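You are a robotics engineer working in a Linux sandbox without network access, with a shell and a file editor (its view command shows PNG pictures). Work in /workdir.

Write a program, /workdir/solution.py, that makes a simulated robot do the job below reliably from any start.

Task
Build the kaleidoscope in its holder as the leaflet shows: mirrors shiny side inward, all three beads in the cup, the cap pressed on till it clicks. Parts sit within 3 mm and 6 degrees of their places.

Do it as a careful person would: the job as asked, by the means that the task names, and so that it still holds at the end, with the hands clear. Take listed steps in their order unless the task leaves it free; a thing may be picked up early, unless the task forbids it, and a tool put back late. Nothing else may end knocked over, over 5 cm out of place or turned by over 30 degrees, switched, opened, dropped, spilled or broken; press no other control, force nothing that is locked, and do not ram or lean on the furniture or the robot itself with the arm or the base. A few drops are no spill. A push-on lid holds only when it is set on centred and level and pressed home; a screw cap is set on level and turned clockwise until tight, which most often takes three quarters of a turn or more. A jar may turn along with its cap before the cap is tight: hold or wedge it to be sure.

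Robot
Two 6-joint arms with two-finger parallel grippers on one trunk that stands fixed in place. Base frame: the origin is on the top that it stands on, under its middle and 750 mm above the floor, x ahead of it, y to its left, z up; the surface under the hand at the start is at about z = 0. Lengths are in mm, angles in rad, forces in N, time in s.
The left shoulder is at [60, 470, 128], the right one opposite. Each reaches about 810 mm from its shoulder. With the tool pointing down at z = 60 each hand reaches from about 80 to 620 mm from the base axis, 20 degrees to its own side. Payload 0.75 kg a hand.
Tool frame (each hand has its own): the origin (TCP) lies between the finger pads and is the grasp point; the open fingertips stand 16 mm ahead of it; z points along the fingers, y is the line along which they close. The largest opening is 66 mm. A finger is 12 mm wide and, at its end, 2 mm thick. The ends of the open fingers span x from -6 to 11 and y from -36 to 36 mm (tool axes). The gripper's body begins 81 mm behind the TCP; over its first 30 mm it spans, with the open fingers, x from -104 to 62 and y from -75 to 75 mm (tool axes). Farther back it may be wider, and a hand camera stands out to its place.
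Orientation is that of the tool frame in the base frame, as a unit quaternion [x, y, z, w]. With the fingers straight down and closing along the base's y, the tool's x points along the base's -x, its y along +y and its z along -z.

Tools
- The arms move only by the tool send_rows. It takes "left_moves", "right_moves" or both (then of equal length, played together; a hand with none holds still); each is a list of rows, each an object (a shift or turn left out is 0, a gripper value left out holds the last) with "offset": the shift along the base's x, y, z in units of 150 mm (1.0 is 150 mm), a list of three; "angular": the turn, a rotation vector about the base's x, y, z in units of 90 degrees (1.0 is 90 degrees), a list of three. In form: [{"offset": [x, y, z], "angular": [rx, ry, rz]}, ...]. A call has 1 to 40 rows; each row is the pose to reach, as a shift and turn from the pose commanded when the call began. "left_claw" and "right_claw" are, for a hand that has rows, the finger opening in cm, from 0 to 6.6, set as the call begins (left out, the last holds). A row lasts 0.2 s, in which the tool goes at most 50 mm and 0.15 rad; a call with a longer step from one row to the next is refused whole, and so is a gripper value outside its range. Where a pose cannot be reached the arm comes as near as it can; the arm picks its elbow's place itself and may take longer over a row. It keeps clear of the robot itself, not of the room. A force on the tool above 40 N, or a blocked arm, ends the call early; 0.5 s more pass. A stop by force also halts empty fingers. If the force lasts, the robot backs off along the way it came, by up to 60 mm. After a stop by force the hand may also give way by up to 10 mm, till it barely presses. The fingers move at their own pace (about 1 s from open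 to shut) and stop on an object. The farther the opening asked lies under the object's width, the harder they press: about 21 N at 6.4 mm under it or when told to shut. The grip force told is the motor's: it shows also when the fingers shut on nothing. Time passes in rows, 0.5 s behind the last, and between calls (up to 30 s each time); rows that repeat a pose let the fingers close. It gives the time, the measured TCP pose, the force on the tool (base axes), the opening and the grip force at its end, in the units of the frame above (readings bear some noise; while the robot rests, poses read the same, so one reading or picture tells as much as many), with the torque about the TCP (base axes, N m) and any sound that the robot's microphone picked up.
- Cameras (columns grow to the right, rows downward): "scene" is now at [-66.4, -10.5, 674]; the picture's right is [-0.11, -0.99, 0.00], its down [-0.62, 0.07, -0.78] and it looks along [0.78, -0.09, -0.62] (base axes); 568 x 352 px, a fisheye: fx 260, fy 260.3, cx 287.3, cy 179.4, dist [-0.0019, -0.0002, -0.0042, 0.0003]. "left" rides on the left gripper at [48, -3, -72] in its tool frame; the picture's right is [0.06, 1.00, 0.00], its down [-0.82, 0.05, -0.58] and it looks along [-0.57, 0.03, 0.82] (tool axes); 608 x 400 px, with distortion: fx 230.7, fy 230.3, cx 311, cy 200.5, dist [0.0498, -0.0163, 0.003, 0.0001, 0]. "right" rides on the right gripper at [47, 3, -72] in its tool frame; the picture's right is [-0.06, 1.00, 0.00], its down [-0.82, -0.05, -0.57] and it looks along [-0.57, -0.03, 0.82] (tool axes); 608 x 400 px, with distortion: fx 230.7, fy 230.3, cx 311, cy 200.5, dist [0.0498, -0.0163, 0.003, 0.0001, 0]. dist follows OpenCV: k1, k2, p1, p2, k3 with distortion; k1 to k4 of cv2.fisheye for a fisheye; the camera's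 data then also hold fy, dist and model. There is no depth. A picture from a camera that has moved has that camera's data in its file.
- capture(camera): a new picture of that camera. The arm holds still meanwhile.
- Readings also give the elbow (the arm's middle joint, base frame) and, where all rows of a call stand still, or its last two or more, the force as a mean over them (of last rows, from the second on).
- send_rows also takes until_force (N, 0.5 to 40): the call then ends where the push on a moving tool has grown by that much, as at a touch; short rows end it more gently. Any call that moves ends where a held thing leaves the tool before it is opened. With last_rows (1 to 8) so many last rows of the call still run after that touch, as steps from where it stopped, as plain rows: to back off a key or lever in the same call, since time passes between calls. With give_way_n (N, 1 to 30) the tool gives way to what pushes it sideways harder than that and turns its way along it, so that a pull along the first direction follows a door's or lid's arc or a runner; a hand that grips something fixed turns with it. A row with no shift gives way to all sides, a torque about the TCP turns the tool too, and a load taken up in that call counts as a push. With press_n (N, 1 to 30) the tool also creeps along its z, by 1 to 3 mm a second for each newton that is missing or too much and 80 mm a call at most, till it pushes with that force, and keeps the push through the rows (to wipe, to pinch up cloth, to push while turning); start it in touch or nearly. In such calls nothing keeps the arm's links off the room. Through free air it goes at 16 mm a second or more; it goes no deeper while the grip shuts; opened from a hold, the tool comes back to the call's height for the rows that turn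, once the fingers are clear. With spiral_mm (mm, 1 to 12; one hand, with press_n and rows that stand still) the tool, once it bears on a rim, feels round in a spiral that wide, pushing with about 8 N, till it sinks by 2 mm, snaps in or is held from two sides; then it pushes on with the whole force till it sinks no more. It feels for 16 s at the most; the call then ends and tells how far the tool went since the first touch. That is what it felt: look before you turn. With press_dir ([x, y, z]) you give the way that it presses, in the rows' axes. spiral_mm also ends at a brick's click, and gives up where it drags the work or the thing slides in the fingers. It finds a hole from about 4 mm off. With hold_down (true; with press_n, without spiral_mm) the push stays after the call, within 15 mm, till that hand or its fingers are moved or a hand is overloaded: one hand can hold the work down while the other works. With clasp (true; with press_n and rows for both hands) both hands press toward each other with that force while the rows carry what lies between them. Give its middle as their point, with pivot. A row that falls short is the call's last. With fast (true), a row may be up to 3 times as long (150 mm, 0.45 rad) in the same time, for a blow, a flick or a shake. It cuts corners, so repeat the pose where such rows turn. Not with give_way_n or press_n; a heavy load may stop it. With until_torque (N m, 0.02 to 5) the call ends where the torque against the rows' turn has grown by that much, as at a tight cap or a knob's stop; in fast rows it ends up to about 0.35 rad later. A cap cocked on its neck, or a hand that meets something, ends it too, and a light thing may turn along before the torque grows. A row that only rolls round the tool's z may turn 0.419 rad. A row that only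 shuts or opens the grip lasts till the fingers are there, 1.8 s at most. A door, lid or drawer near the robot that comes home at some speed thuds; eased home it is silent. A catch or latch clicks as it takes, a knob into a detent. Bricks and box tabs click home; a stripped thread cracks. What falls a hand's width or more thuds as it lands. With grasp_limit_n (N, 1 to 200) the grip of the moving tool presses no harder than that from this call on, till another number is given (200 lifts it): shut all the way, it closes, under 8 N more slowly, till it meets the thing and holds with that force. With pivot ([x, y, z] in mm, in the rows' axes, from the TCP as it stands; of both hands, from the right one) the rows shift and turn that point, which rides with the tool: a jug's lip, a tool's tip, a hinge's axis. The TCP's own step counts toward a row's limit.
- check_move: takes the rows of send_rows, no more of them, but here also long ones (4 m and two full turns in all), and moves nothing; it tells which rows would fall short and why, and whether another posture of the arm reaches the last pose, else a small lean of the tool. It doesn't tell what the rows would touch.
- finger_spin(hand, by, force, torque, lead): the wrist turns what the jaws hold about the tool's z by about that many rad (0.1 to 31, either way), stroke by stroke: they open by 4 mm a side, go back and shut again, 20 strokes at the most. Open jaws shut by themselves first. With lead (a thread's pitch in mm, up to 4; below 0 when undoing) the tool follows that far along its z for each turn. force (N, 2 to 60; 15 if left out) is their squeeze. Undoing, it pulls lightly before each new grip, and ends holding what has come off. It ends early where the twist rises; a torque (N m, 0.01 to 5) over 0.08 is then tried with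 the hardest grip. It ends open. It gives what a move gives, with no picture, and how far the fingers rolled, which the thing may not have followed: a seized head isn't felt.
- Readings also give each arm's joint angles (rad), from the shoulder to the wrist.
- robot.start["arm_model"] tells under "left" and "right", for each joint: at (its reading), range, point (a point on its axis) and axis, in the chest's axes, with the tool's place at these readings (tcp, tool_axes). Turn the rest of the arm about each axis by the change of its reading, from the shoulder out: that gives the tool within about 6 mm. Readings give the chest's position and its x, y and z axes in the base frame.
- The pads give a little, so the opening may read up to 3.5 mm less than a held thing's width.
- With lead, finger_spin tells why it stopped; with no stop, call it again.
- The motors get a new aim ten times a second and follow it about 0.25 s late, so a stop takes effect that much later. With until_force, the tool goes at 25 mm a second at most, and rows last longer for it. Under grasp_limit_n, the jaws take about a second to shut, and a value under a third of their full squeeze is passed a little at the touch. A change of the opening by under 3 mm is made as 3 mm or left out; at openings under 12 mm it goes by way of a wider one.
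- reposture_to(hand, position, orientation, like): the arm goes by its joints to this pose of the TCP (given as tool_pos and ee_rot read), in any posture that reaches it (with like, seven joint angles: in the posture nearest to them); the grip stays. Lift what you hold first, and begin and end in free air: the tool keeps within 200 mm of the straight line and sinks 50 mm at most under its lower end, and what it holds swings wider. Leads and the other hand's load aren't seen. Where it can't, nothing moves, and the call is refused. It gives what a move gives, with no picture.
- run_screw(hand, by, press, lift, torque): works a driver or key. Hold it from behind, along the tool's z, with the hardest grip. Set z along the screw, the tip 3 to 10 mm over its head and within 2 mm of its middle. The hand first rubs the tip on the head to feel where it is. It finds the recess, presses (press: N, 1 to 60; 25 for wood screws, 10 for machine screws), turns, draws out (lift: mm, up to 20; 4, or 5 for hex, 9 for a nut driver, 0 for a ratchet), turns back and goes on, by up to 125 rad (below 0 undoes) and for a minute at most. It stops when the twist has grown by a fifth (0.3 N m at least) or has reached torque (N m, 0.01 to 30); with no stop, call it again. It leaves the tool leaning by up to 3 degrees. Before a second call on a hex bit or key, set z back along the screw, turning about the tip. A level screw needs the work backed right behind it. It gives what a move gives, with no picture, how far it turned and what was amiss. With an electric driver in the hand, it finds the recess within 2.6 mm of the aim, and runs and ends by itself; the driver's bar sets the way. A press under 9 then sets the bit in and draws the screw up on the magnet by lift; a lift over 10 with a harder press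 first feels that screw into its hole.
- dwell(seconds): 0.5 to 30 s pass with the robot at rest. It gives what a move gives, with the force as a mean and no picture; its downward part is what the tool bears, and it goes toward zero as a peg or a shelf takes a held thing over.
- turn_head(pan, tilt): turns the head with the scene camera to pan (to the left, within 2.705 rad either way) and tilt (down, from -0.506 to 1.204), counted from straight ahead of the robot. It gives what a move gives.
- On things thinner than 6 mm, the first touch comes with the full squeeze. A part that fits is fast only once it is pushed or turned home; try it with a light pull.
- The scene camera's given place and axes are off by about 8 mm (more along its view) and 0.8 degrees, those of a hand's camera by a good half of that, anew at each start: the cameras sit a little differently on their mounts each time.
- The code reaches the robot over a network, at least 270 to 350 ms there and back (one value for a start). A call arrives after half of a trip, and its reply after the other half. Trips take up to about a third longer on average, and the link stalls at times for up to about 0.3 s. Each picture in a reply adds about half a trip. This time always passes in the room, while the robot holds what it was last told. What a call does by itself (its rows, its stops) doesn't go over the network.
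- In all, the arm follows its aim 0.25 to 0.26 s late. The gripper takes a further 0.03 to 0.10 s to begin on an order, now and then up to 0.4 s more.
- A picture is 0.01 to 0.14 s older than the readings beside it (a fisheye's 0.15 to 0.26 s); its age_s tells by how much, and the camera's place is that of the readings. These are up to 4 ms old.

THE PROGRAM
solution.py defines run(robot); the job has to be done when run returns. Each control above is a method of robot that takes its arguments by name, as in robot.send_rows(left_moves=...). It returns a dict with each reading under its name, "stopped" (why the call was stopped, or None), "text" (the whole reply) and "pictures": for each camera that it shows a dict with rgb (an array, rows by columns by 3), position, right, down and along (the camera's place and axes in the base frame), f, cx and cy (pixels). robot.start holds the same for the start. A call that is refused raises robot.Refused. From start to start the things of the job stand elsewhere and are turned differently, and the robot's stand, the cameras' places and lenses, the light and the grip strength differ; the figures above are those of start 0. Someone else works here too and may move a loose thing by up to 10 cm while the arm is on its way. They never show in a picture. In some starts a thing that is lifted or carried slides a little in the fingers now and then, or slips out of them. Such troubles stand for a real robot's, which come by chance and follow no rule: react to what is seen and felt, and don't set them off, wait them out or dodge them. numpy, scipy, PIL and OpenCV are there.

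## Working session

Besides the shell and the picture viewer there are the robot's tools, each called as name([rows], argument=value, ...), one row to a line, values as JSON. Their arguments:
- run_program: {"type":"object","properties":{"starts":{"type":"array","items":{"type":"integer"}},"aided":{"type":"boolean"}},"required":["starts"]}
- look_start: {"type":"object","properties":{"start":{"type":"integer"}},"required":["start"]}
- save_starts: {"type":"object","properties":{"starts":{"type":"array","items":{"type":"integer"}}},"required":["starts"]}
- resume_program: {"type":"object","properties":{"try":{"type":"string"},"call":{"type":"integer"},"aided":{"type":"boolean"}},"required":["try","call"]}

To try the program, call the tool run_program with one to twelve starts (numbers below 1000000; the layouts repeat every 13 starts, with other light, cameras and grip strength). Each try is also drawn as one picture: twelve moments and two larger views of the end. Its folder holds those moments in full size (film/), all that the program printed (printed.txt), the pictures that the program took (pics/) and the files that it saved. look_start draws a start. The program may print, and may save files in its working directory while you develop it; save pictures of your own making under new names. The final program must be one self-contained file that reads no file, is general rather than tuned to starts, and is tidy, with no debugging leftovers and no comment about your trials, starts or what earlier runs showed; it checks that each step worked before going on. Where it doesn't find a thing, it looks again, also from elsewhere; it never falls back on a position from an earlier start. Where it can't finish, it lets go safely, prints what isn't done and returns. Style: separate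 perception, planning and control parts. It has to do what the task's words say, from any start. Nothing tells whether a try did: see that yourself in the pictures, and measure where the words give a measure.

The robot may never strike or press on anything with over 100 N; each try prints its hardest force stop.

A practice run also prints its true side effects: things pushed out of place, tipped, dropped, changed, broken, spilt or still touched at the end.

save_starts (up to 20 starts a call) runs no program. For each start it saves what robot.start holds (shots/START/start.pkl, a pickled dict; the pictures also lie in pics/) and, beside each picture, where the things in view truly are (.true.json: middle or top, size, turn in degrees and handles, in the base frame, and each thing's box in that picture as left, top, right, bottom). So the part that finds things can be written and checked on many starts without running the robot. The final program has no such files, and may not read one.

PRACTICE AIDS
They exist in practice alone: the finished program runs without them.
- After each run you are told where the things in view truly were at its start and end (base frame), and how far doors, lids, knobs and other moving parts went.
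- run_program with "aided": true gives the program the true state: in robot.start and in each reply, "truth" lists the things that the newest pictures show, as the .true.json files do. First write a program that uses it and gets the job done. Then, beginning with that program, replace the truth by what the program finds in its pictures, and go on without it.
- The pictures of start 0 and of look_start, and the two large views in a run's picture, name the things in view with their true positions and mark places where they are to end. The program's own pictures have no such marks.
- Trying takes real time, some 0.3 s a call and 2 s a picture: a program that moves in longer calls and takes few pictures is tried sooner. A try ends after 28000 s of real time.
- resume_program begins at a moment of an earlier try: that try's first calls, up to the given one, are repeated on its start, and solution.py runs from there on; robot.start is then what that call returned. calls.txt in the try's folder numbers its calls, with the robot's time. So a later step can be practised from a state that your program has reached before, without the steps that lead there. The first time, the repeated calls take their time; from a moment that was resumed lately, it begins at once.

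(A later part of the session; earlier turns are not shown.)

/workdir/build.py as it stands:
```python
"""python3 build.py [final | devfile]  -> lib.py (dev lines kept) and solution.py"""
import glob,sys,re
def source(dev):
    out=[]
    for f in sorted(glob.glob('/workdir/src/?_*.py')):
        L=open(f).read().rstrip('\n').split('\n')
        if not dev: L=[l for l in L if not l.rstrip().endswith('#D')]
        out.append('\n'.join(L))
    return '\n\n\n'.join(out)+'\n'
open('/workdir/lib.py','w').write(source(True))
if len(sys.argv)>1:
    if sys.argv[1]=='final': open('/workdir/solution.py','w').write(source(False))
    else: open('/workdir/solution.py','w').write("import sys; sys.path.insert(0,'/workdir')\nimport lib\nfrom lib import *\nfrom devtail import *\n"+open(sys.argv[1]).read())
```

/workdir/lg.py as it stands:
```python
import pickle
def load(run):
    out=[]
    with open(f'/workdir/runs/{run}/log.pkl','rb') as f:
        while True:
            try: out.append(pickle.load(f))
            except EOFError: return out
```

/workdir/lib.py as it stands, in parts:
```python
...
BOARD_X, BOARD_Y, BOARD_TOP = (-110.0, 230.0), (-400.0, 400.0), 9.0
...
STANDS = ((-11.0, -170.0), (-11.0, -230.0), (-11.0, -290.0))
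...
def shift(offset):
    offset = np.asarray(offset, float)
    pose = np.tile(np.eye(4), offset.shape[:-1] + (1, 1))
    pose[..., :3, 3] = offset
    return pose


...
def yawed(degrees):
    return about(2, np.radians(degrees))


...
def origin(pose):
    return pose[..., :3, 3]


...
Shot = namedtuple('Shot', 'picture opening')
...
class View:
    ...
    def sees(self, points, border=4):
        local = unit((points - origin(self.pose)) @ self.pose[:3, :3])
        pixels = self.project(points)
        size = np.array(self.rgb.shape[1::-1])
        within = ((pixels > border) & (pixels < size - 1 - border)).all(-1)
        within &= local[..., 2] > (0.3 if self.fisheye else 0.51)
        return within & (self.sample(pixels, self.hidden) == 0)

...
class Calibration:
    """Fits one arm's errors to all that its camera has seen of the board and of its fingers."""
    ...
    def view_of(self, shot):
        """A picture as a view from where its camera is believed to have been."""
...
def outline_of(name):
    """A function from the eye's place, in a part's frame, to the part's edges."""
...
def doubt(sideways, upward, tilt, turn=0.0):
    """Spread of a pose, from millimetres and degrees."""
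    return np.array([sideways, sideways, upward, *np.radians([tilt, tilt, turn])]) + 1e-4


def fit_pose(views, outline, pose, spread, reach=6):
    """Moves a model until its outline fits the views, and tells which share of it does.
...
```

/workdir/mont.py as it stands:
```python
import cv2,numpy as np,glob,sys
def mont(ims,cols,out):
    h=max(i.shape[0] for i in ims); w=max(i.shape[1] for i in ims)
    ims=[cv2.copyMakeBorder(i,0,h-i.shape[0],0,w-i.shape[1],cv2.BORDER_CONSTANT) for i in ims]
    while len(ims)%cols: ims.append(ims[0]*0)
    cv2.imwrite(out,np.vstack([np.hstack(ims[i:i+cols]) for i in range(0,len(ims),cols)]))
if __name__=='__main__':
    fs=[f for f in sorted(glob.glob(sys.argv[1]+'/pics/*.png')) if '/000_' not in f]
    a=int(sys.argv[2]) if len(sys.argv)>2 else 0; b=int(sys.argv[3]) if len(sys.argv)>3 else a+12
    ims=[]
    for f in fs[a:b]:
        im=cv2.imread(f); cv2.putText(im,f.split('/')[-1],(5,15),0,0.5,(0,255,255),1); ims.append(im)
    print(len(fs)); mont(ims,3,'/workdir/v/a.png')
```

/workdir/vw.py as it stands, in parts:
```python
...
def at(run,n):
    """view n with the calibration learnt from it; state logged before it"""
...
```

```bash
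cd /workdir && cat src/d_calibration.py && cat > lint.py <<'E'
import ast,re,sys,subprocess,builtins
from build import source
s=source(False); t=ast.parse(s)
names=[n.id for n in ast.walk(t) if isinstance(n,ast.Name) and isinstance(n.ctx,ast.Load)]+[n.attr for n in ast.walk(t) if isinstance(n,ast.Attribute) and isinstance(n.ctx,ast.Load)]
defs=[n.name for n in ast.walk(t) if isinstance(n,(ast.FunctionDef,ast.ClassDef))]+[n.id for n in ast.walk(t) if isinstance(n,ast.Name) and isinstance(n.ctx,ast.Store)]+[n.attr for n in ast.walk(t) if isinstance(n,ast.Attribute) and isinstance(n.ctx,ast.Store)]+[a.arg for n in ast.walk(t) if isinstance(n,ast.arguments) for a in n.args]
print('unused',sorted(set(defs)-set(names)))
print('undefined',sorted({n.id for n in ast.walk(t) if isinstance(n,ast.Name)}-set(defs)-set(dir(builtins))))
for f in ast.walk(t):
    if isinstance(f,ast.FunctionDef):
        used={n.id for n in ast.walk(f) if isinstance(n,ast.Name) and isinstance(n.ctx,ast.Load)}
        st={n.id for n in ast.walk(f) if isinstance(n,ast.Name) and isinstance(n.ctx,ast.Store)}|{a.arg for a in f.args.args}
        if st-used-{'_','self'}: print('local unused',f.name,st-used-{'_','self'})
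top={n.name for n in t.body if isinstance(n,(ast.FunctionDef,ast.ClassDef))}
for f in ast.walk(t):
    if isinstance(f,ast.FunctionDef):
        st={n.id for n in ast.walk(f) if isinstance(n,ast.Name) and isinstance(n.ctx,ast.Store)}|{a.arg for a in f.args.args}
        if st&top: print('shadows',f.name,st&top)
L=s.split('\n'); print(len(L),'lines; long:',[(i+1,len(l)) for i,l in enumerate(L) if len(l)>100])
E
python3 lint.py
```

```text
# ======================================================================================
# Perception: where the cameras and the arms truly are
# ======================================================================================

FINGER_LINES = (([8.82, 2.14, 16], [16.16, 17.83, -20], [1, 0.5, 0]),
                ([-1.57, -0.03, 16], [-14.48, 3.59, -20], [-1, -1, 0]))


def board_edges(eye):
    """Edges of everything that is fixed on the board."""
    edges = rectangle_edges(BOARD_X, BOARD_Y, BOARD_TOP, board_on_table, 10)
    edges += rectangle_edges(LABEL_X, LABEL_Y, BOARD_TOP, warm_on_board, 8)
    for x, y in RINGS:
        ring = cylinder_outline(eye - [x, y, 0], RING_RADIUS, BOARD_TOP, RING_TOP, wood_on_board, 10)
        edges += [carried(shift([x, y, 0]), edge) for edge in ring[:2]]
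    return edges + cylinder_outline(eye, HOLDER_RADIUS, BOARD_TOP, HOLDER_TOP, wood_on_board, 36)


def tube_edges(eye):
    rim = rim_outline(eye, TUBE_RADIUS, TUBE_TOP, 1, tube_edge)
    return [rim, *side_outlines(eye, TUBE_RADIUS, HOLDER_TOP + 5, TUBE_TOP, tube_edge, 5)]


def untouched_board_edges(eye):
    return board_edges(eye) + tube_edges(eye)


def finger_edges(opening):
    edges = []
    for (tip, root, outward), way in itertools.product(FINGER_LINES, (1, -1)):
        ends = (np.array([tip, root]) + opening / 2 * Y) * [1, way, 1]
        edge = straight_edge(*ends, np.multiply(outward, [1, way, 1]), finger_edge, 2.5)
        edges.append(part_of(edge, slice(1, None)))
    return edges


def hide_fingers(view, mount, opening):
    """Marks what the hand's own fingers cover."""
    tool = view.pose @ inverse(mount)
    for way in (1, -1):
        corners = (np.array([line[:2] for line in FINGER_LINES]) + opening / 2 * Y) * [1, way, 1]
        (outer_tip, outer_root), (inner_tip, inner_root) = view.project(place(tool, corners))
        view.hide(np.array([outer_root + [way * 900, 0], outer_root, outer_tip, inner_tip,
                            inner_tip + 9 * (inner_root - inner_tip), [way * 999, 999]]))


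def locate_camera(view, model, covariance, reach):
    """Moves a view's pose and lens until the model's edges fit, from several starts if in doubt.

    Returns what the edges alone say, as an information matrix and the offset from the
    fitted pose and lens that they would favour, and how many of them fit.
    """
    pose, lens, prior = view.pose, view.lens, np.linalg.inv(covariance)

    def descend(change):
        for pixels in narrowing(min(reach, 16)):
            view.pose, view.lens = pose @ from_twist(change[:6]), lens + change[6:]
            match = view.match(model(view.eye()), pixels)
            spread = ((match.pixels - view.centre) * match.normals).sum(1)
            slopes = np.column_stack([-view.sensitivity(match, view.pose), spread, match.normals])
            step, information = robust_step(slopes, match.misses, prior, change, max(0.5, pixels / 7))
            change = change + step
        return int((np.abs(match.misses - slopes @ step) < 0.8).sum()), change, information

    others = 0 if reach < 12 else int(min(reach / 4, 7))
    starts = np.random.default_rng(0).multivariate_normal(np.zeros(9), covariance, others)
    count, change, information = max(map(descend, [np.zeros(9), *starts, *-starts]),
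                                     key=lambda fit: fit[0] - fit[1] @ prior @ fit[1] / 2)
    view.pose, view.lens = pose @ from_twist(change[:6]), lens + change[6:]
    information = information / 2 + 1e-3 * prior
    return information, np.linalg.solve(information, prior @ change / 2), count


class Calibration:
    """Fits one arm's errors to all that its camera has seen of the board and of its fingers."""

    Sighting = namedtuple('Sighting', 'joints pose lens favoured information')
    UNMODELLED = np.diag(np.array([0.3, 0.3, 0.3, 0.001, 0.001, 0.001, 1e-5, 1e-3, 1e-3]) ** 2)

    def __init__(self, model):
        self.model = model
        self.forget()

    def forget(self):
        self.sightings, self.covariance = [], np.diag(self.model.SPREAD ** 2)
        self.model.errors = np.zeros(len(self.covariance))

    def linearised(self, joints, pose, lens):
        """Offset of the modelled camera from a pose and lens, and its slope over the errors.

        Without joints the pose is that of the camera on the tool.
        """
        model, steps = self.model, 1e-3 * self.model.SPREAD
        errors = model.errors + np.vstack([0 * steps, np.diag(steps)])
        cameras = model.mount(errors) if joints is None else model.camera(joints, errors)
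        offsets = np.hstack([to_twist(inverse(pose) @ cameras), errors[:, model.LENS] - lens])
        return offsets[0], (offsets[1:] - offsets[0]).T / steps

    def sight(self, view, joints, model):
        """Fits a view to a model's edges and learns from it; returns how many of them fit."""
        pose, lens = view.pose, view.lens
        slopes = self.linearised(joints, pose, lens)[1]
        covariance = slopes @ self.covariance @ slopes.T + 2 * self.UNMODELLED
        doubt = np.sqrt(np.diag(covariance))
        reach = 2.5 * view.focal[0] * (doubt[:2].max() / (90 if joints is None else 300)
                                       + doubt[3:5].max())
        information, favoured, count = locate_camera(view, model, covariance, reach)
        if joints is not None and DEBUG > 1: print('  sight', self.model.side, 'reach %.1f' % reach, count, to_twist(inverse(pose) @ view.pose) * [1, 1, 1, 57, 57, 57])  #D
        if count < 20:
            view.pose, view.lens = pose, lens
            return count
        information = np.linalg.inv(np.linalg.inv(information) + self.UNMODELLED)
        self.sightings.append(self.Sighting(joints, view.pose, view.lens, favoured, information))
        self.refit()
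        return count

    def view_of(self, shot):
        """A picture as a view from where its camera is believed to have been."""
        model = self.model
        joints = model.read_picture(shot.picture)
        view = View(shot.picture, model.camera(joints), model.errors[model.LENS])
        hide_fingers(view, model.mount(), shot.opening)
        view.balance()
        return view

    def look(self, shot, landmarks=board_edges):
        """Learns from a picture and returns it as a view."""
        self.sight(self.view_of(shot), self.model.read_picture(shot.picture), landmarks)
        return self.view_of(shot)

    def look_at_fingers(self, shot):
        view = View(shot.picture, self.model.mount(), self.model.errors[self.model.LENS])
        view.grey = self.view_of(shot).grey
        self.sight(view, None, lambda eye: finger_edges(shot.opening))

    def survey(self, shots):
        """Calibrates afresh from pictures taken with empty fingers; returns them as views."""
        results = []
        for first in range(len(shots)):
            self.forget()
            for shot in shots[first:] + shots[:first] + shots[first:first + 1]:
                self.look_at_fingers(shot)
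                self.look(shot, untouched_board_edges)
            views = [self.view_of(shot) for shot in shots]
            share = np.mean([view.share(untouched_board_edges(view.eye())) for view in views])
            if DEBUG: print('  survey', self.model.side, first, 'share %.2f' % share, 'errors %.1f' % np.abs(self.model.errors / self.model.SPREAD).max())  #D
            results.append((share, views, self.sightings, self.covariance, self.model.errors))
            if share > 0.7:
                break
        share, views, self.sightings, self.covariance, self.model.errors = max(
            results, key=lambda result: result[0])
        if share < 0.5:
            raise Trouble(f'the {self.model.side} camera does not make out the board')
        return views

    def refit(self):
        """One robust Gauss-Newton step over all sightings."""
        model = self.model
        prior = np.diag(model.SPREAD ** -2.0)
        curvature, gradient = prior.copy(), prior @ model.errors
        for seen in self.sightings:
            offset, slopes = self.linearised(seen.joints, seen.pose, seen.lens)
            cost = offset @ seen.information @ offset
            weight = 1.0 if seen is self.sightings[-1] else 1 / (1 + cost / 25)
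            pull = weight * slopes.T @ seen.information
            curvature += pull @ slopes
            gradient += pull @ (offset - seen.favoured)
        self.covariance = np.linalg.inv(curvature)
        model.errors = model.errors - self.covariance @ gradient
unused ['TUBE_BORE', '_', '__init__', '__iter__', 'run']
undefined ['Counter', 'Rotation', 'cdist', 'cv2', 'itertools', 'namedtuple', 'np', 're', 'refusal', 'tool_sets', 'trouble']
local unused seated_mirror_outline {'eye'}
shadows find_board {'doubt'}
shadows bead_outline {'near'}
shadows seat_of {'facing'}
shadows ways_in {'facing'}
shadows plan_placement {'facing'}
shadows plan_mirror_pick {'grips', 'facing'}
shadows plan_mirrors {'facing'}
shadows onto_face {'facing'}
shadows sight {'doubt'}
shadows worth {'facing'}
shadows next_mirror {'facing'}
2063 lines; long: [(551, 101), (598, 102), (748, 111), (767, 101), (771, 109), (839, 106), (880, 111), (899, 101), (916, 114), (958, 110), (966, 102), (989, 101), (991, 104), (1041, 102), (1132, 102), (1201, 102), (1202, 102), (1208, 104), (1219, 106), (1288, 105), (1314, 105), (1385, 102), (1514, 101), (1636, 104), (1748, 101), (1897, 105)]
```

```bash
cd /workdir && cat > t17.py <<'E'
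from vw import *
import glob,sys
for d in sorted(glob.glob('runs/02[023]_*'))[int(sys.argv[1])::2]:
    run=d.split('/')[1]; L=[l for l in load(run) if l[0]=='capture' and l[2]['camera']!='scene']
    S=[l for l in L if l[4] is None]; first=[l for l in L if l[4]][0]
    M={m.side:m for m in pickle.loads(first[5]['models'])}
    def view(l):
        c=Calibration.__new__(Calibration); c.model=M[l[2]['camera']]; return c.view_of(Shot(l[3]['pictures'][l[2]['camera']],l[5]['opening'][l[2]['camera']]))
    views=[view(l) for l in S]; out=[]
    for stand in STANDS:
        up=shift([*stand,BOARD_TOP+58]); seeing=[v for v in views if v.sees(origin(up)[None])[0]]
        out.append('%.2f/%.2f'%tuple(fit_pose(seeing,outline_of('mirror'),up@yawed(y),doubt(1,.3,.7,1),4).share for y in (0,180)))
    near=[]
    T=[l for l in L if l[4] and l[4].startswith('take') and 'mirror' in l[4]]
    for l in T[::3]:
        v,_,sc,_=at(run,l[1]); nm=' '.join(l[4].split()[1:3])
        if nm in sc.parts: near.append('%.2f/%.2f'%tuple(fit_pose([v],outline_of('mirror'),sc.parts[nm]@yawed(y),doubt(1,.5,.5,.5),12).share for y in (0,180)))
    print(run[-2:],*out,'| close',*near)
E
(python3 t17.py 0 > /tmp/a & python3 t17.py 1 > /tmp/b; wait); cat /tmp/a /tmp/b | sort
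```

```text
46 0.77/0.55 0.74/0.54 0.76/0.61 | close 0.95/0.84 1.00/0.79 1.00/1.00
47 0.69/0.43 0.71/0.51 0.72/0.57 | close 0.98/0.81 0.96/0.90 0.74/0.58
48 0.70/0.49 0.71/0.51 0.71/0.49 | close 1.00/0.78 1.00/0.98 0.86/0.87
49 0.63/0.47 0.69/0.55 0.53/0.50 | close 1.00/0.81 1.00/1.00 0.80/0.91
50 0.80/0.58 0.73/0.52 0.70/0.67 | close 1.00/0.83 0.87/0.86 0.80/0.56
51 0.67/0.45 0.60/0.40 0.61/0.44 | close 0.91/0.75 0.94/0.99 0.96/1.00
52 0.74/0.52 0.72/0.60 0.62/0.45 | close 1.00/0.81 0.92/0.86 0.81/0.59
53 0.71/0.48 0.69/0.53 0.64/0.48 | close 1.00/0.81 0.98/0.85 0.80/0.61
54 0.65/0.40 0.72/0.49 0.72/0.56 | close 0.81/0.67 1.00/0.84 0.83/0.50
55 0.76/0.59 0.67/0.49 0.67/0.52 | close 1.00/0.89 1.00/0.78 0.67/0.55
56 0.65/0.43 0.62/0.45 0.69/0.52 | close 1.00/0.83 0.91/0.91 0.76/0.46
57 0.76/0.56 0.77/0.54 0.78/0.59 | close 0.98/0.81 0.98/0.96 0.96/1.00
68 0.73/0.50 0.71/0.50 0.74/0.44 | close 1.00/0.85 0.96/0.96 1.00/1.00
70 0.69/0.46 0.70/0.53 0.70/0.66 | close 1.00/0.80 0.97/0.84 0.86/0.59
71 0.66/0.43 0.62/0.45 0.70/0.59 | close 1.00/0.80 1.00/0.96 0.70/0.66
72 0.68/0.46 0.67/0.50 0.64/0.56 | close 0.88/0.90 1.00/0.82 0.79/0.50
73 0.73/0.55 0.74/0.51 0.74/0.61 | close 1.00/0.82 0.97/0.98 1.00/1.00
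74 0.78/0.52 0.70/0.56 0.73/0.61 | close 1.00/0.80 0.95/0.85 0.74/0.73
75 0.69/0.49 0.64/0.58 0.72/0.67 | close 1.00/0.78 0.96/0.96 1.00/1.00
76 0.66/0.46 0.72/0.49 0.75/0.54 | close 1.00/0.81 1.00/1.00 0.91/0.94
77 0.76/0.49 0.61/0.51 0.63/0.53 | close 1.00/0.82 0.65/0.71 0.91/0.97
78 0.68/0.44 0.73/0.63 0.71/0.61 | close 1.00/0.80 1.00/1.00 1.00/1.00
79 0.63/0.45 0.70/0.50 0.68/0.52 | close 1.00/0.81 1.00/0.82 0.76/0.59
81 0.79/0.72 0.77/0.53 0.67/0.51 | close 1.00/1.00 1.00/0.83 0.97/1.00
82 0.81/0.61 0.73/0.57 0.76/0.72 | close 0.85/0.72 1.00/0.99 0.79/0.97
83 0.69/0.48 0.69/0.49 0.67/0.56 | close 1.00/0.80 1.00/0.90 0.79/0.56
84 0.69/0.47 0.73/0.59 0.61/0.52 | close 0.92/0.77 1.00/0.75 0.82/0.53
85 0.76/0.50 0.74/0.55 0.77/0.59 | close 0.84/0.86 1.00/0.82 0.84/0.53 0.85/0.57
86 0.80/0.61 0.74/0.54 0.71/0.68 | close 1.00/0.81 1.00/0.94 0.74/0.92
87 0.72/0.53 0.78/0.55 0.76/0.67 | close 1.00/0.84 0.88/0.89 0.95/1.00
88 0.78/0.59 0.68/0.53 0.60/0.58 | close 0.92/0.77 1.00/0.79 0.76/0.60
89 0.69/0.43 0.80/0.61 0.71/0.64 | close 1.00/0.82 0.98/0.87 0.85/0.55
90 0.66/0.52 0.72/0.55 0.64/0.60 | close 1.00/0.79 1.00/1.00 0.87/0.62
91 0.71/0.47 0.65/0.47 0.66/0.61 | close 1.00/0.80 0.92/0.83 0.82/0.57
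92 0.76/0.52 0.70/0.51 0.66/0.60 | close 1.00/0.82 0.95/0.98 0.97/0.96
93 0.70/0.49 0.77/0.60 0.67/0.62 | close 0.88/0.81 0.39/0.34 0.45/0.45
```

```bash
cd /workdir && ls && wc -l src/*.py && cat build.py && cat src/a_head.py src/b_geometry.py
```

```text
__pycache__
build.py
caps.py
crop.py
dbg.py
dev1.py
dev2.py
dev3.py
dev4.py
dev5.py
dev6.py
devtail.py
fr.py
fr2.py
fr3.py
held.py
lg.py
lib.py
lint.py
mont.py
ok.py
old
pics
rp.py
runs
shots
show.py
solution.py
src
start0
steps.py
t1.py
t10.py
t11.py
t12.py
t13.py
t14.py
t15.py
t16.py
t17.py
t2.py
t3.py
t4.py
t5.py
t6.py
t7.py
t8.py
t9.py
tab.py
tr.py
v
vw.py
zs.py
   53 src/a_head.py
  223 src/b_geometry.py
  257 src/c_views.py
  169 src/d_calibration.py
  274 src/e_things.py
  160 src/f_space.py
  267 src/g_plans.py
  237 src/h_control.py
  174 src/i_lookout.py
  261 src/j_build.py
 2075 total
"""python3 build.py [final | devfile]  -> lib.py (dev lines kept) and solution.py"""
import glob,sys,re
def source(dev):
    out=[]
    for f in sorted(glob.glob('/workdir/src/?_*.py')):
        L=open(f).read().rstrip('\n').split('\n')
        if not dev: L=[l for l in L if not l.rstrip().endswith('#D')]
        out.append('\n'.join(L))
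    return '\n\n\n'.join(out)+'\n'
open('/workdir/lib.py','w').write(source(True))
if len(sys.argv)>1:
    if sys.argv[1]=='final': open('/workdir/solution.py','w').write(source(False))
    else: open('/workdir/solution.py','w').write("import sys; sys.path.insert(0,'/workdir')\nimport lib\nfrom lib import *\nfrom devtail import *\n"+open(sys.argv[1]).read())
"""Builds the kaleidoscope: three mirrors, the collar, the cup, three beads and the cap.

All planning is done in the board's frame: the origin lies on the table under the tube's
axis, x points away from the robot, z up. Lengths are in mm, poses are 4 x 4 matrices.
Both arms are calibrated against the board from their own pictures while they work.
"""
import itertools
import re
from collections import Counter, namedtuple

import cv2
import numpy as np
from scipy.spatial.distance import cdist
from scipy.spatial.transform import Rotation

# ======================================================================================
# The kit
# ======================================================================================

BOARD_X, BOARD_Y, BOARD_TOP = (-110.0, 230.0), (-400.0, 400.0), 9.0
LABEL_X, LABEL_Y = (199.7, 223.3), (-76.0, 76.0)
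RINGS, RING_RADIUS, RING_TOP = ((60.0, 170.3), (60.0, 220.3), (60.0, 270.3)), 7.3, 12.0
HOLDER_RADIUS, HOLDER_TOP = 40.0, 43.0
TUBE_RADIUS, TUBE_BORE, TUBE_TOP = 25.0, 22.0, 141.0
STANDS = ((-11.0, -170.0), (-11.0, -230.0), (-11.0, -290.0))
MIRRORS = ('first mirror', 'second mirror', 'third mirror')
MIRROR_SIZE = np.array([2.0, 30.0, 116.0])
SLOT_FACINGS, SLOT_APOTHEM, SEATED_TOP = (-60.0, 60.0, 180.0), 11.7, 131.0
LEAFLET_WIDTH, LEAFLET_DEPTH, LEAFLET_HEIGHT, LEAFLET_LEAN = 420.0, 193.0, 265.0, 25.0
BEADS = ('red bead', 'yellow bead', 'green bead')
BEAD_RADIUS = 8.0
RADIUS = {'collar': 29.5, 'cup': 25.0, 'cap': 29.0, **dict.fromkeys(BEADS, BEAD_RADIUS)}
FOOT_RADIUS = {**RADIUS, 'cup': 21.5, **dict.fromkeys(BEADS, 0.0)}
CUP_FOOT, CUP_BORE, CAP_WINDOW = 6.5, 22.0, 25.0
HEIGHT = {'collar': 22.0, 'cup': 35.0, 'cap': 41.0, **dict.fromkeys(BEADS, 2 * BEAD_RADIUS)}
SEAT = {'collar': 85.5, 'cup': 152.0, 'cap': 152.5}  # heights of the middles on the tube

DEBUG = 1  #D
class HOOK: note = staticmethod(lambda *a: None); check = staticmethod(lambda *a: None); nudge = staticmethod(lambda name, way: way)  #D
SIDES = {'left': 1, 'right': -1}
FULL_OPENING = 66.0


class Trouble(Exception):
    """A step did not work out."""


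def kind_of(name):
    return 'mirror' if name in MIRRORS else name


def height_of(name):
    return MIRROR_SIZE[2] if kind_of(name) == 'mirror' else HEIGHT[name]
# ======================================================================================
# Geometry and kinematics
# ======================================================================================

X, Y, Z = np.eye(3)


def unit(vector):
    return vector / (np.linalg.norm(vector, axis=-1, keepdims=True) + 1e-12)


def ramp(value, low, high):
    """Goes from 0 at low to 1 at high."""
    return np.clip((value - low) / (high - low), 0, 1)


def shift(offset):
    offset = np.asarray(offset, float)
    pose = np.tile(np.eye(4), offset.shape[:-1] + (1, 1))
    pose[..., :3, 3] = offset
    return pose


def about(axis, angle):
    """The turn about the coordinate axis of that number."""
    cos, sin = np.cos(angle), np.sin(angle)
    pose = np.tile(np.eye(4), np.shape(angle) + (1, 1))
    i, j = (axis + 1) % 3, (axis + 2) % 3
    pose[..., i, i], pose[..., i, j], pose[..., j, i], pose[..., j, j] = cos, -sin, sin, cos
    return pose


def yawed(degrees):
    return about(2, np.radians(degrees))


def from_twist(twist):
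    """The pose of a shift and a rotation vector."""
    twist = np.asarray(twist, float)
    pose = shift(twist[..., :3])
    turn = Rotation.from_rotvec(twist[..., 3:].reshape(-1, 3)).as_matrix()
    pose[..., :3, :3] = turn.reshape(twist.shape[:-1] + (3, 3))
    return pose


def to_twist(pose):
    turn = Rotation.from_matrix(pose[..., :3, :3].reshape(-1, 3, 3)).as_rotvec()
    return np.concatenate([pose[..., :3, 3], turn.reshape(pose.shape[:-2] + (3,))], -1)


def inverse(pose):
    return np.linalg.inv(pose)


def place(pose, points):
    """Carries points (n x 3) by one pose or by many."""
    return points @ np.swapaxes(pose[..., :3, :3], -1, -2) + pose[..., None, :3, 3]


def origin(pose):
    return pose[..., :3, 3]


def tilt_of(pose):
    """Degrees between a pose's z and the vertical."""
    return np.degrees(np.arccos(np.clip(pose[..., 2, 2], -1, 1)))


def pointing(heading, lean, roll=0.0):
    """Turn of a tool whose fingers lean from straight down toward a heading (degrees)."""
    return yawed(heading) @ about(1, np.pi - np.radians(lean)) @ yawed(roll)


def grid(*axes):
    """All combinations of the values, one array for each axis."""
    return [values.ravel() for values in np.meshgrid(*axes, indexing='ij')]


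JOINT_AXES = (2, 1, 1, 0, 1, 0)
UPPER_ARM, FOREARM, HAND = np.array([59.55, 0.0, 300.0]), 300.0, 199.7
LINK_SHIFTS = shift([0 * X, 0 * X, UPPER_ARM, 0 * X, FOREARM * X, 0 * X])
WRIST_TO_TOOL = shift(HAND * X) @ about(1, np.pi / 2)
STRAIGHT_ELBOW = -np.arctan2(UPPER_ARM[2], UPPER_ARM[0])
LINK_WEIGHTS = np.array([0.0, 7.8, 4.9, 2.9, 2.0, 6.9])


def link_frames(joints):
    """The frames of the six links and of the tool, seen from the shoulder."""
    frames, frame = [], np.eye(4)
    for i, axis in enumerate(JOINT_AXES):
        frame = frame @ LINK_SHIFTS[i] @ about(axis, joints[..., i])
        frames.append(frame)
    return np.stack(frames + [frame @ WRIST_TO_TOOL], -3)


def forward(joints):
    return link_frames(joints)[..., -1, :, :]


def joint_axes(frames):
    return np.stack([frames[..., i, :3, axis] for i, axis in enumerate(JOINT_AXES)], -2)


def jacobian(joints, point=None):
    """Shift of a point on the tool and turn of the tool for each joint (6 x 6)."""
    frames = link_frames(joints)
    spot = origin(frames[-1]) if point is None else place(frames[-1], point[None])[0]
    axes = joint_axes(frames)
    return np.vstack([np.cross(axes, spot - origin(frames[:6])).T, axes.T])


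def gravity_torques(joints):
    """The arm's weight on each joint, in N m."""
    frames = link_frames(joints)
    points = origin(frames)
    middles = (points[..., :-1, :] + points[..., 1:, :]) / 2
    beyond = np.triu(np.ones((6, 6))) * LINK_WEIGHTS
    moments = beyond @ middles - beyond.sum(1)[:, None] * points[..., :6, :]
    return (np.cross(moments, -Z) * joint_axes(frames)).sum(-1) / 1000


def backward(pose):
    """Joint angles for a tool pose, elbow up and wrist bent down; NaN out of reach."""
    wrist = origin(pose) - HAND * pose[..., :3, 2]
    upper, span = np.linalg.norm(UPPER_ARM), np.linalg.norm(wrist, axis=-1)
    rise = np.arcsin(wrist[..., 2] / span)
    with np.errstate(invalid='ignore'):
        at_shoulder = np.arccos((upper ** 2 + span ** 2 - FOREARM ** 2) / (2 * upper * span))
        at_wrist = np.arccos((FOREARM ** 2 + span ** 2 - upper ** 2) / (2 * FOREARM * span))
    waist = np.arctan2(wrist[..., 1], wrist[..., 0])
    shoulder = -STRAIGHT_ELBOW - rise - at_shoulder
    elbow = at_wrist - rise - shoulder
    rest = about(1, -shoulder - elbow) @ about(2, -waist) @ pose @ about(1, -np.pi / 2)
    return np.stack([waist, shoulder, elbow,
                     np.arctan2(rest[..., 1, 0], -rest[..., 2, 0]),
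                     np.arccos(np.clip(rest[..., 0, 0], -1, 1)),
                     np.arctan2(rest[..., 0, 1], rest[..., 0, 2])], -1)


def camera_pose(picture):
    """The pose that a picture gives for its camera: x right, y down, z along the view."""
    pose = shift(picture['position'])
    axes = np.column_stack([picture['right'], picture['down'], picture['along']])
    pose[:3, :3] = Rotation.from_matrix(axes).as_matrix()
    return pose


class ArmModel:
    """One arm's kinematics, with the errors that make its true pose differ from the reading."""

    LIVE = [0, 1, 3, 4, 5, 6]
    BASE, OFFSETS, FLEX, MOUNT, LENS = (slice(0, 6), slice(6, 12), slice(12, 18),
                                        slice(18, 24), slice(24, 27))
    SPREAD = np.array([12, 12, 3, 0.008, 0.008, 0.02,
                       0.012, 0.012, 0.012, 0.045, 0.045, 0.045,
                       1e-6, 0.004, 0.005, 0.01, 0.012, 1e-6,
                       4, 4, 4, 0.006, 0.006, 0.006,
                       0.004, 0.7, 0.7])

    def __init__(self, start, side):
        data = start['arm_model'][side]
        self.side = side
        self.shoulder = shift(np.array(start['chest position']) + data['point'][1])
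        tool = shift(np.array(data['tcp']) - data['point'][1])
        tool[:3, :3] = Rotation.from_matrix(np.transpose(data['tool_axes'])).as_matrix()
        joints = backward(tool)
        given_axes = np.array(data['axis'])[self.LIVE]
        self.signs = np.sign((joint_axes(link_frames(joints)) * given_axes).sum(1))
        self.zeros = joints - self.signs * np.array(data['at'])[self.LIVE]
        ranges = self.signs[:, None] * np.array(data['range'])[self.LIVE] + self.zeros[:, None]
        self.low = np.maximum(ranges.min(1) + 0.03, [-2, -2, STRAIGHT_ELBOW + 0.2, -1.9, 0.3, -4])
        self.high = np.minimum(ranges.max(1) - 0.03, [2, 2, 2, 1.9, 3, 4])
        tool = self.shoulder @ forward(self.read(start))
        self.given_mount = inverse(tool) @ camera_pose(start['pictures'][side])
        self.base = self.shoulder
        self.errors = np.zeros(len(self.SPREAD))

    def read(self, reply):
        """Joint angles from a reply, sharpened by its finer reading of the tool's place."""
        joints = self.signs * np.array(reply[f'{self.side}_joint angles'])[self.LIVE] + self.zeros
        miss = reply[f'{self.side}_tool_pos'] - origin(self.shoulder @ forward(joints))
        lever = jacobian(joints)[:3]
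        return joints + lever.T @ np.linalg.solve(lever @ lever.T + 1e5 * np.eye(3), miss)

    def read_picture(self, picture):
        """Joint angles at which a picture of this arm's camera was taken."""
        return backward(inverse(self.shoulder) @ camera_pose(picture) @ inverse(self.given_mount))

    def as_read(self, joints):
        return [float(angle) for angle in np.insert((joints - self.zeros) * self.signs, 2, 0)]

    def bend(self, joints, errors):
        return errors[..., self.OFFSETS] + errors[..., self.FLEX] * gravity_torques(joints)

    def frames(self, joints):
        """True poses of the links and the tool."""
        base = self.base @ from_twist(self.errors[self.BASE])
        return base @ link_frames(joints + self.bend(joints, self.errors))

    def tool(self, joints):
        return self.frames(joints)[..., -1, :, :]

    def mount(self, errors=None):
        """True pose of the camera on the tool."""
        errors = self.errors if errors is None else errors
        return self.given_mount @ from_twist(errors[..., self.MOUNT])

    def camera(self, joints, errors=None):
        errors = self.errors if errors is None else errors
        base = self.base @ from_twist(errors[..., self.BASE])
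        return base @ forward(joints + self.bend(joints, errors)) @ self.mount(errors)

    def solve(self, pose):
        """Joint readings at which the tool truly has this pose; NaN where there are none."""
        true = backward(inverse(self.base @ from_twist(self.errors[self.BASE])) @ pose)
        joints = true - self.bend(true - self.errors[self.OFFSETS], self.errors)
        with np.errstate(invalid='ignore'):
            within = ((joints >= self.low) & (joints <= self.high)).all(-1)
        return np.where(within[..., None], joints, np.nan)

    def room(self, joints):
        """Radians left to the nearest joint limit."""
        return np.minimum(joints - self.low, self.high - joints).min(-1)
```

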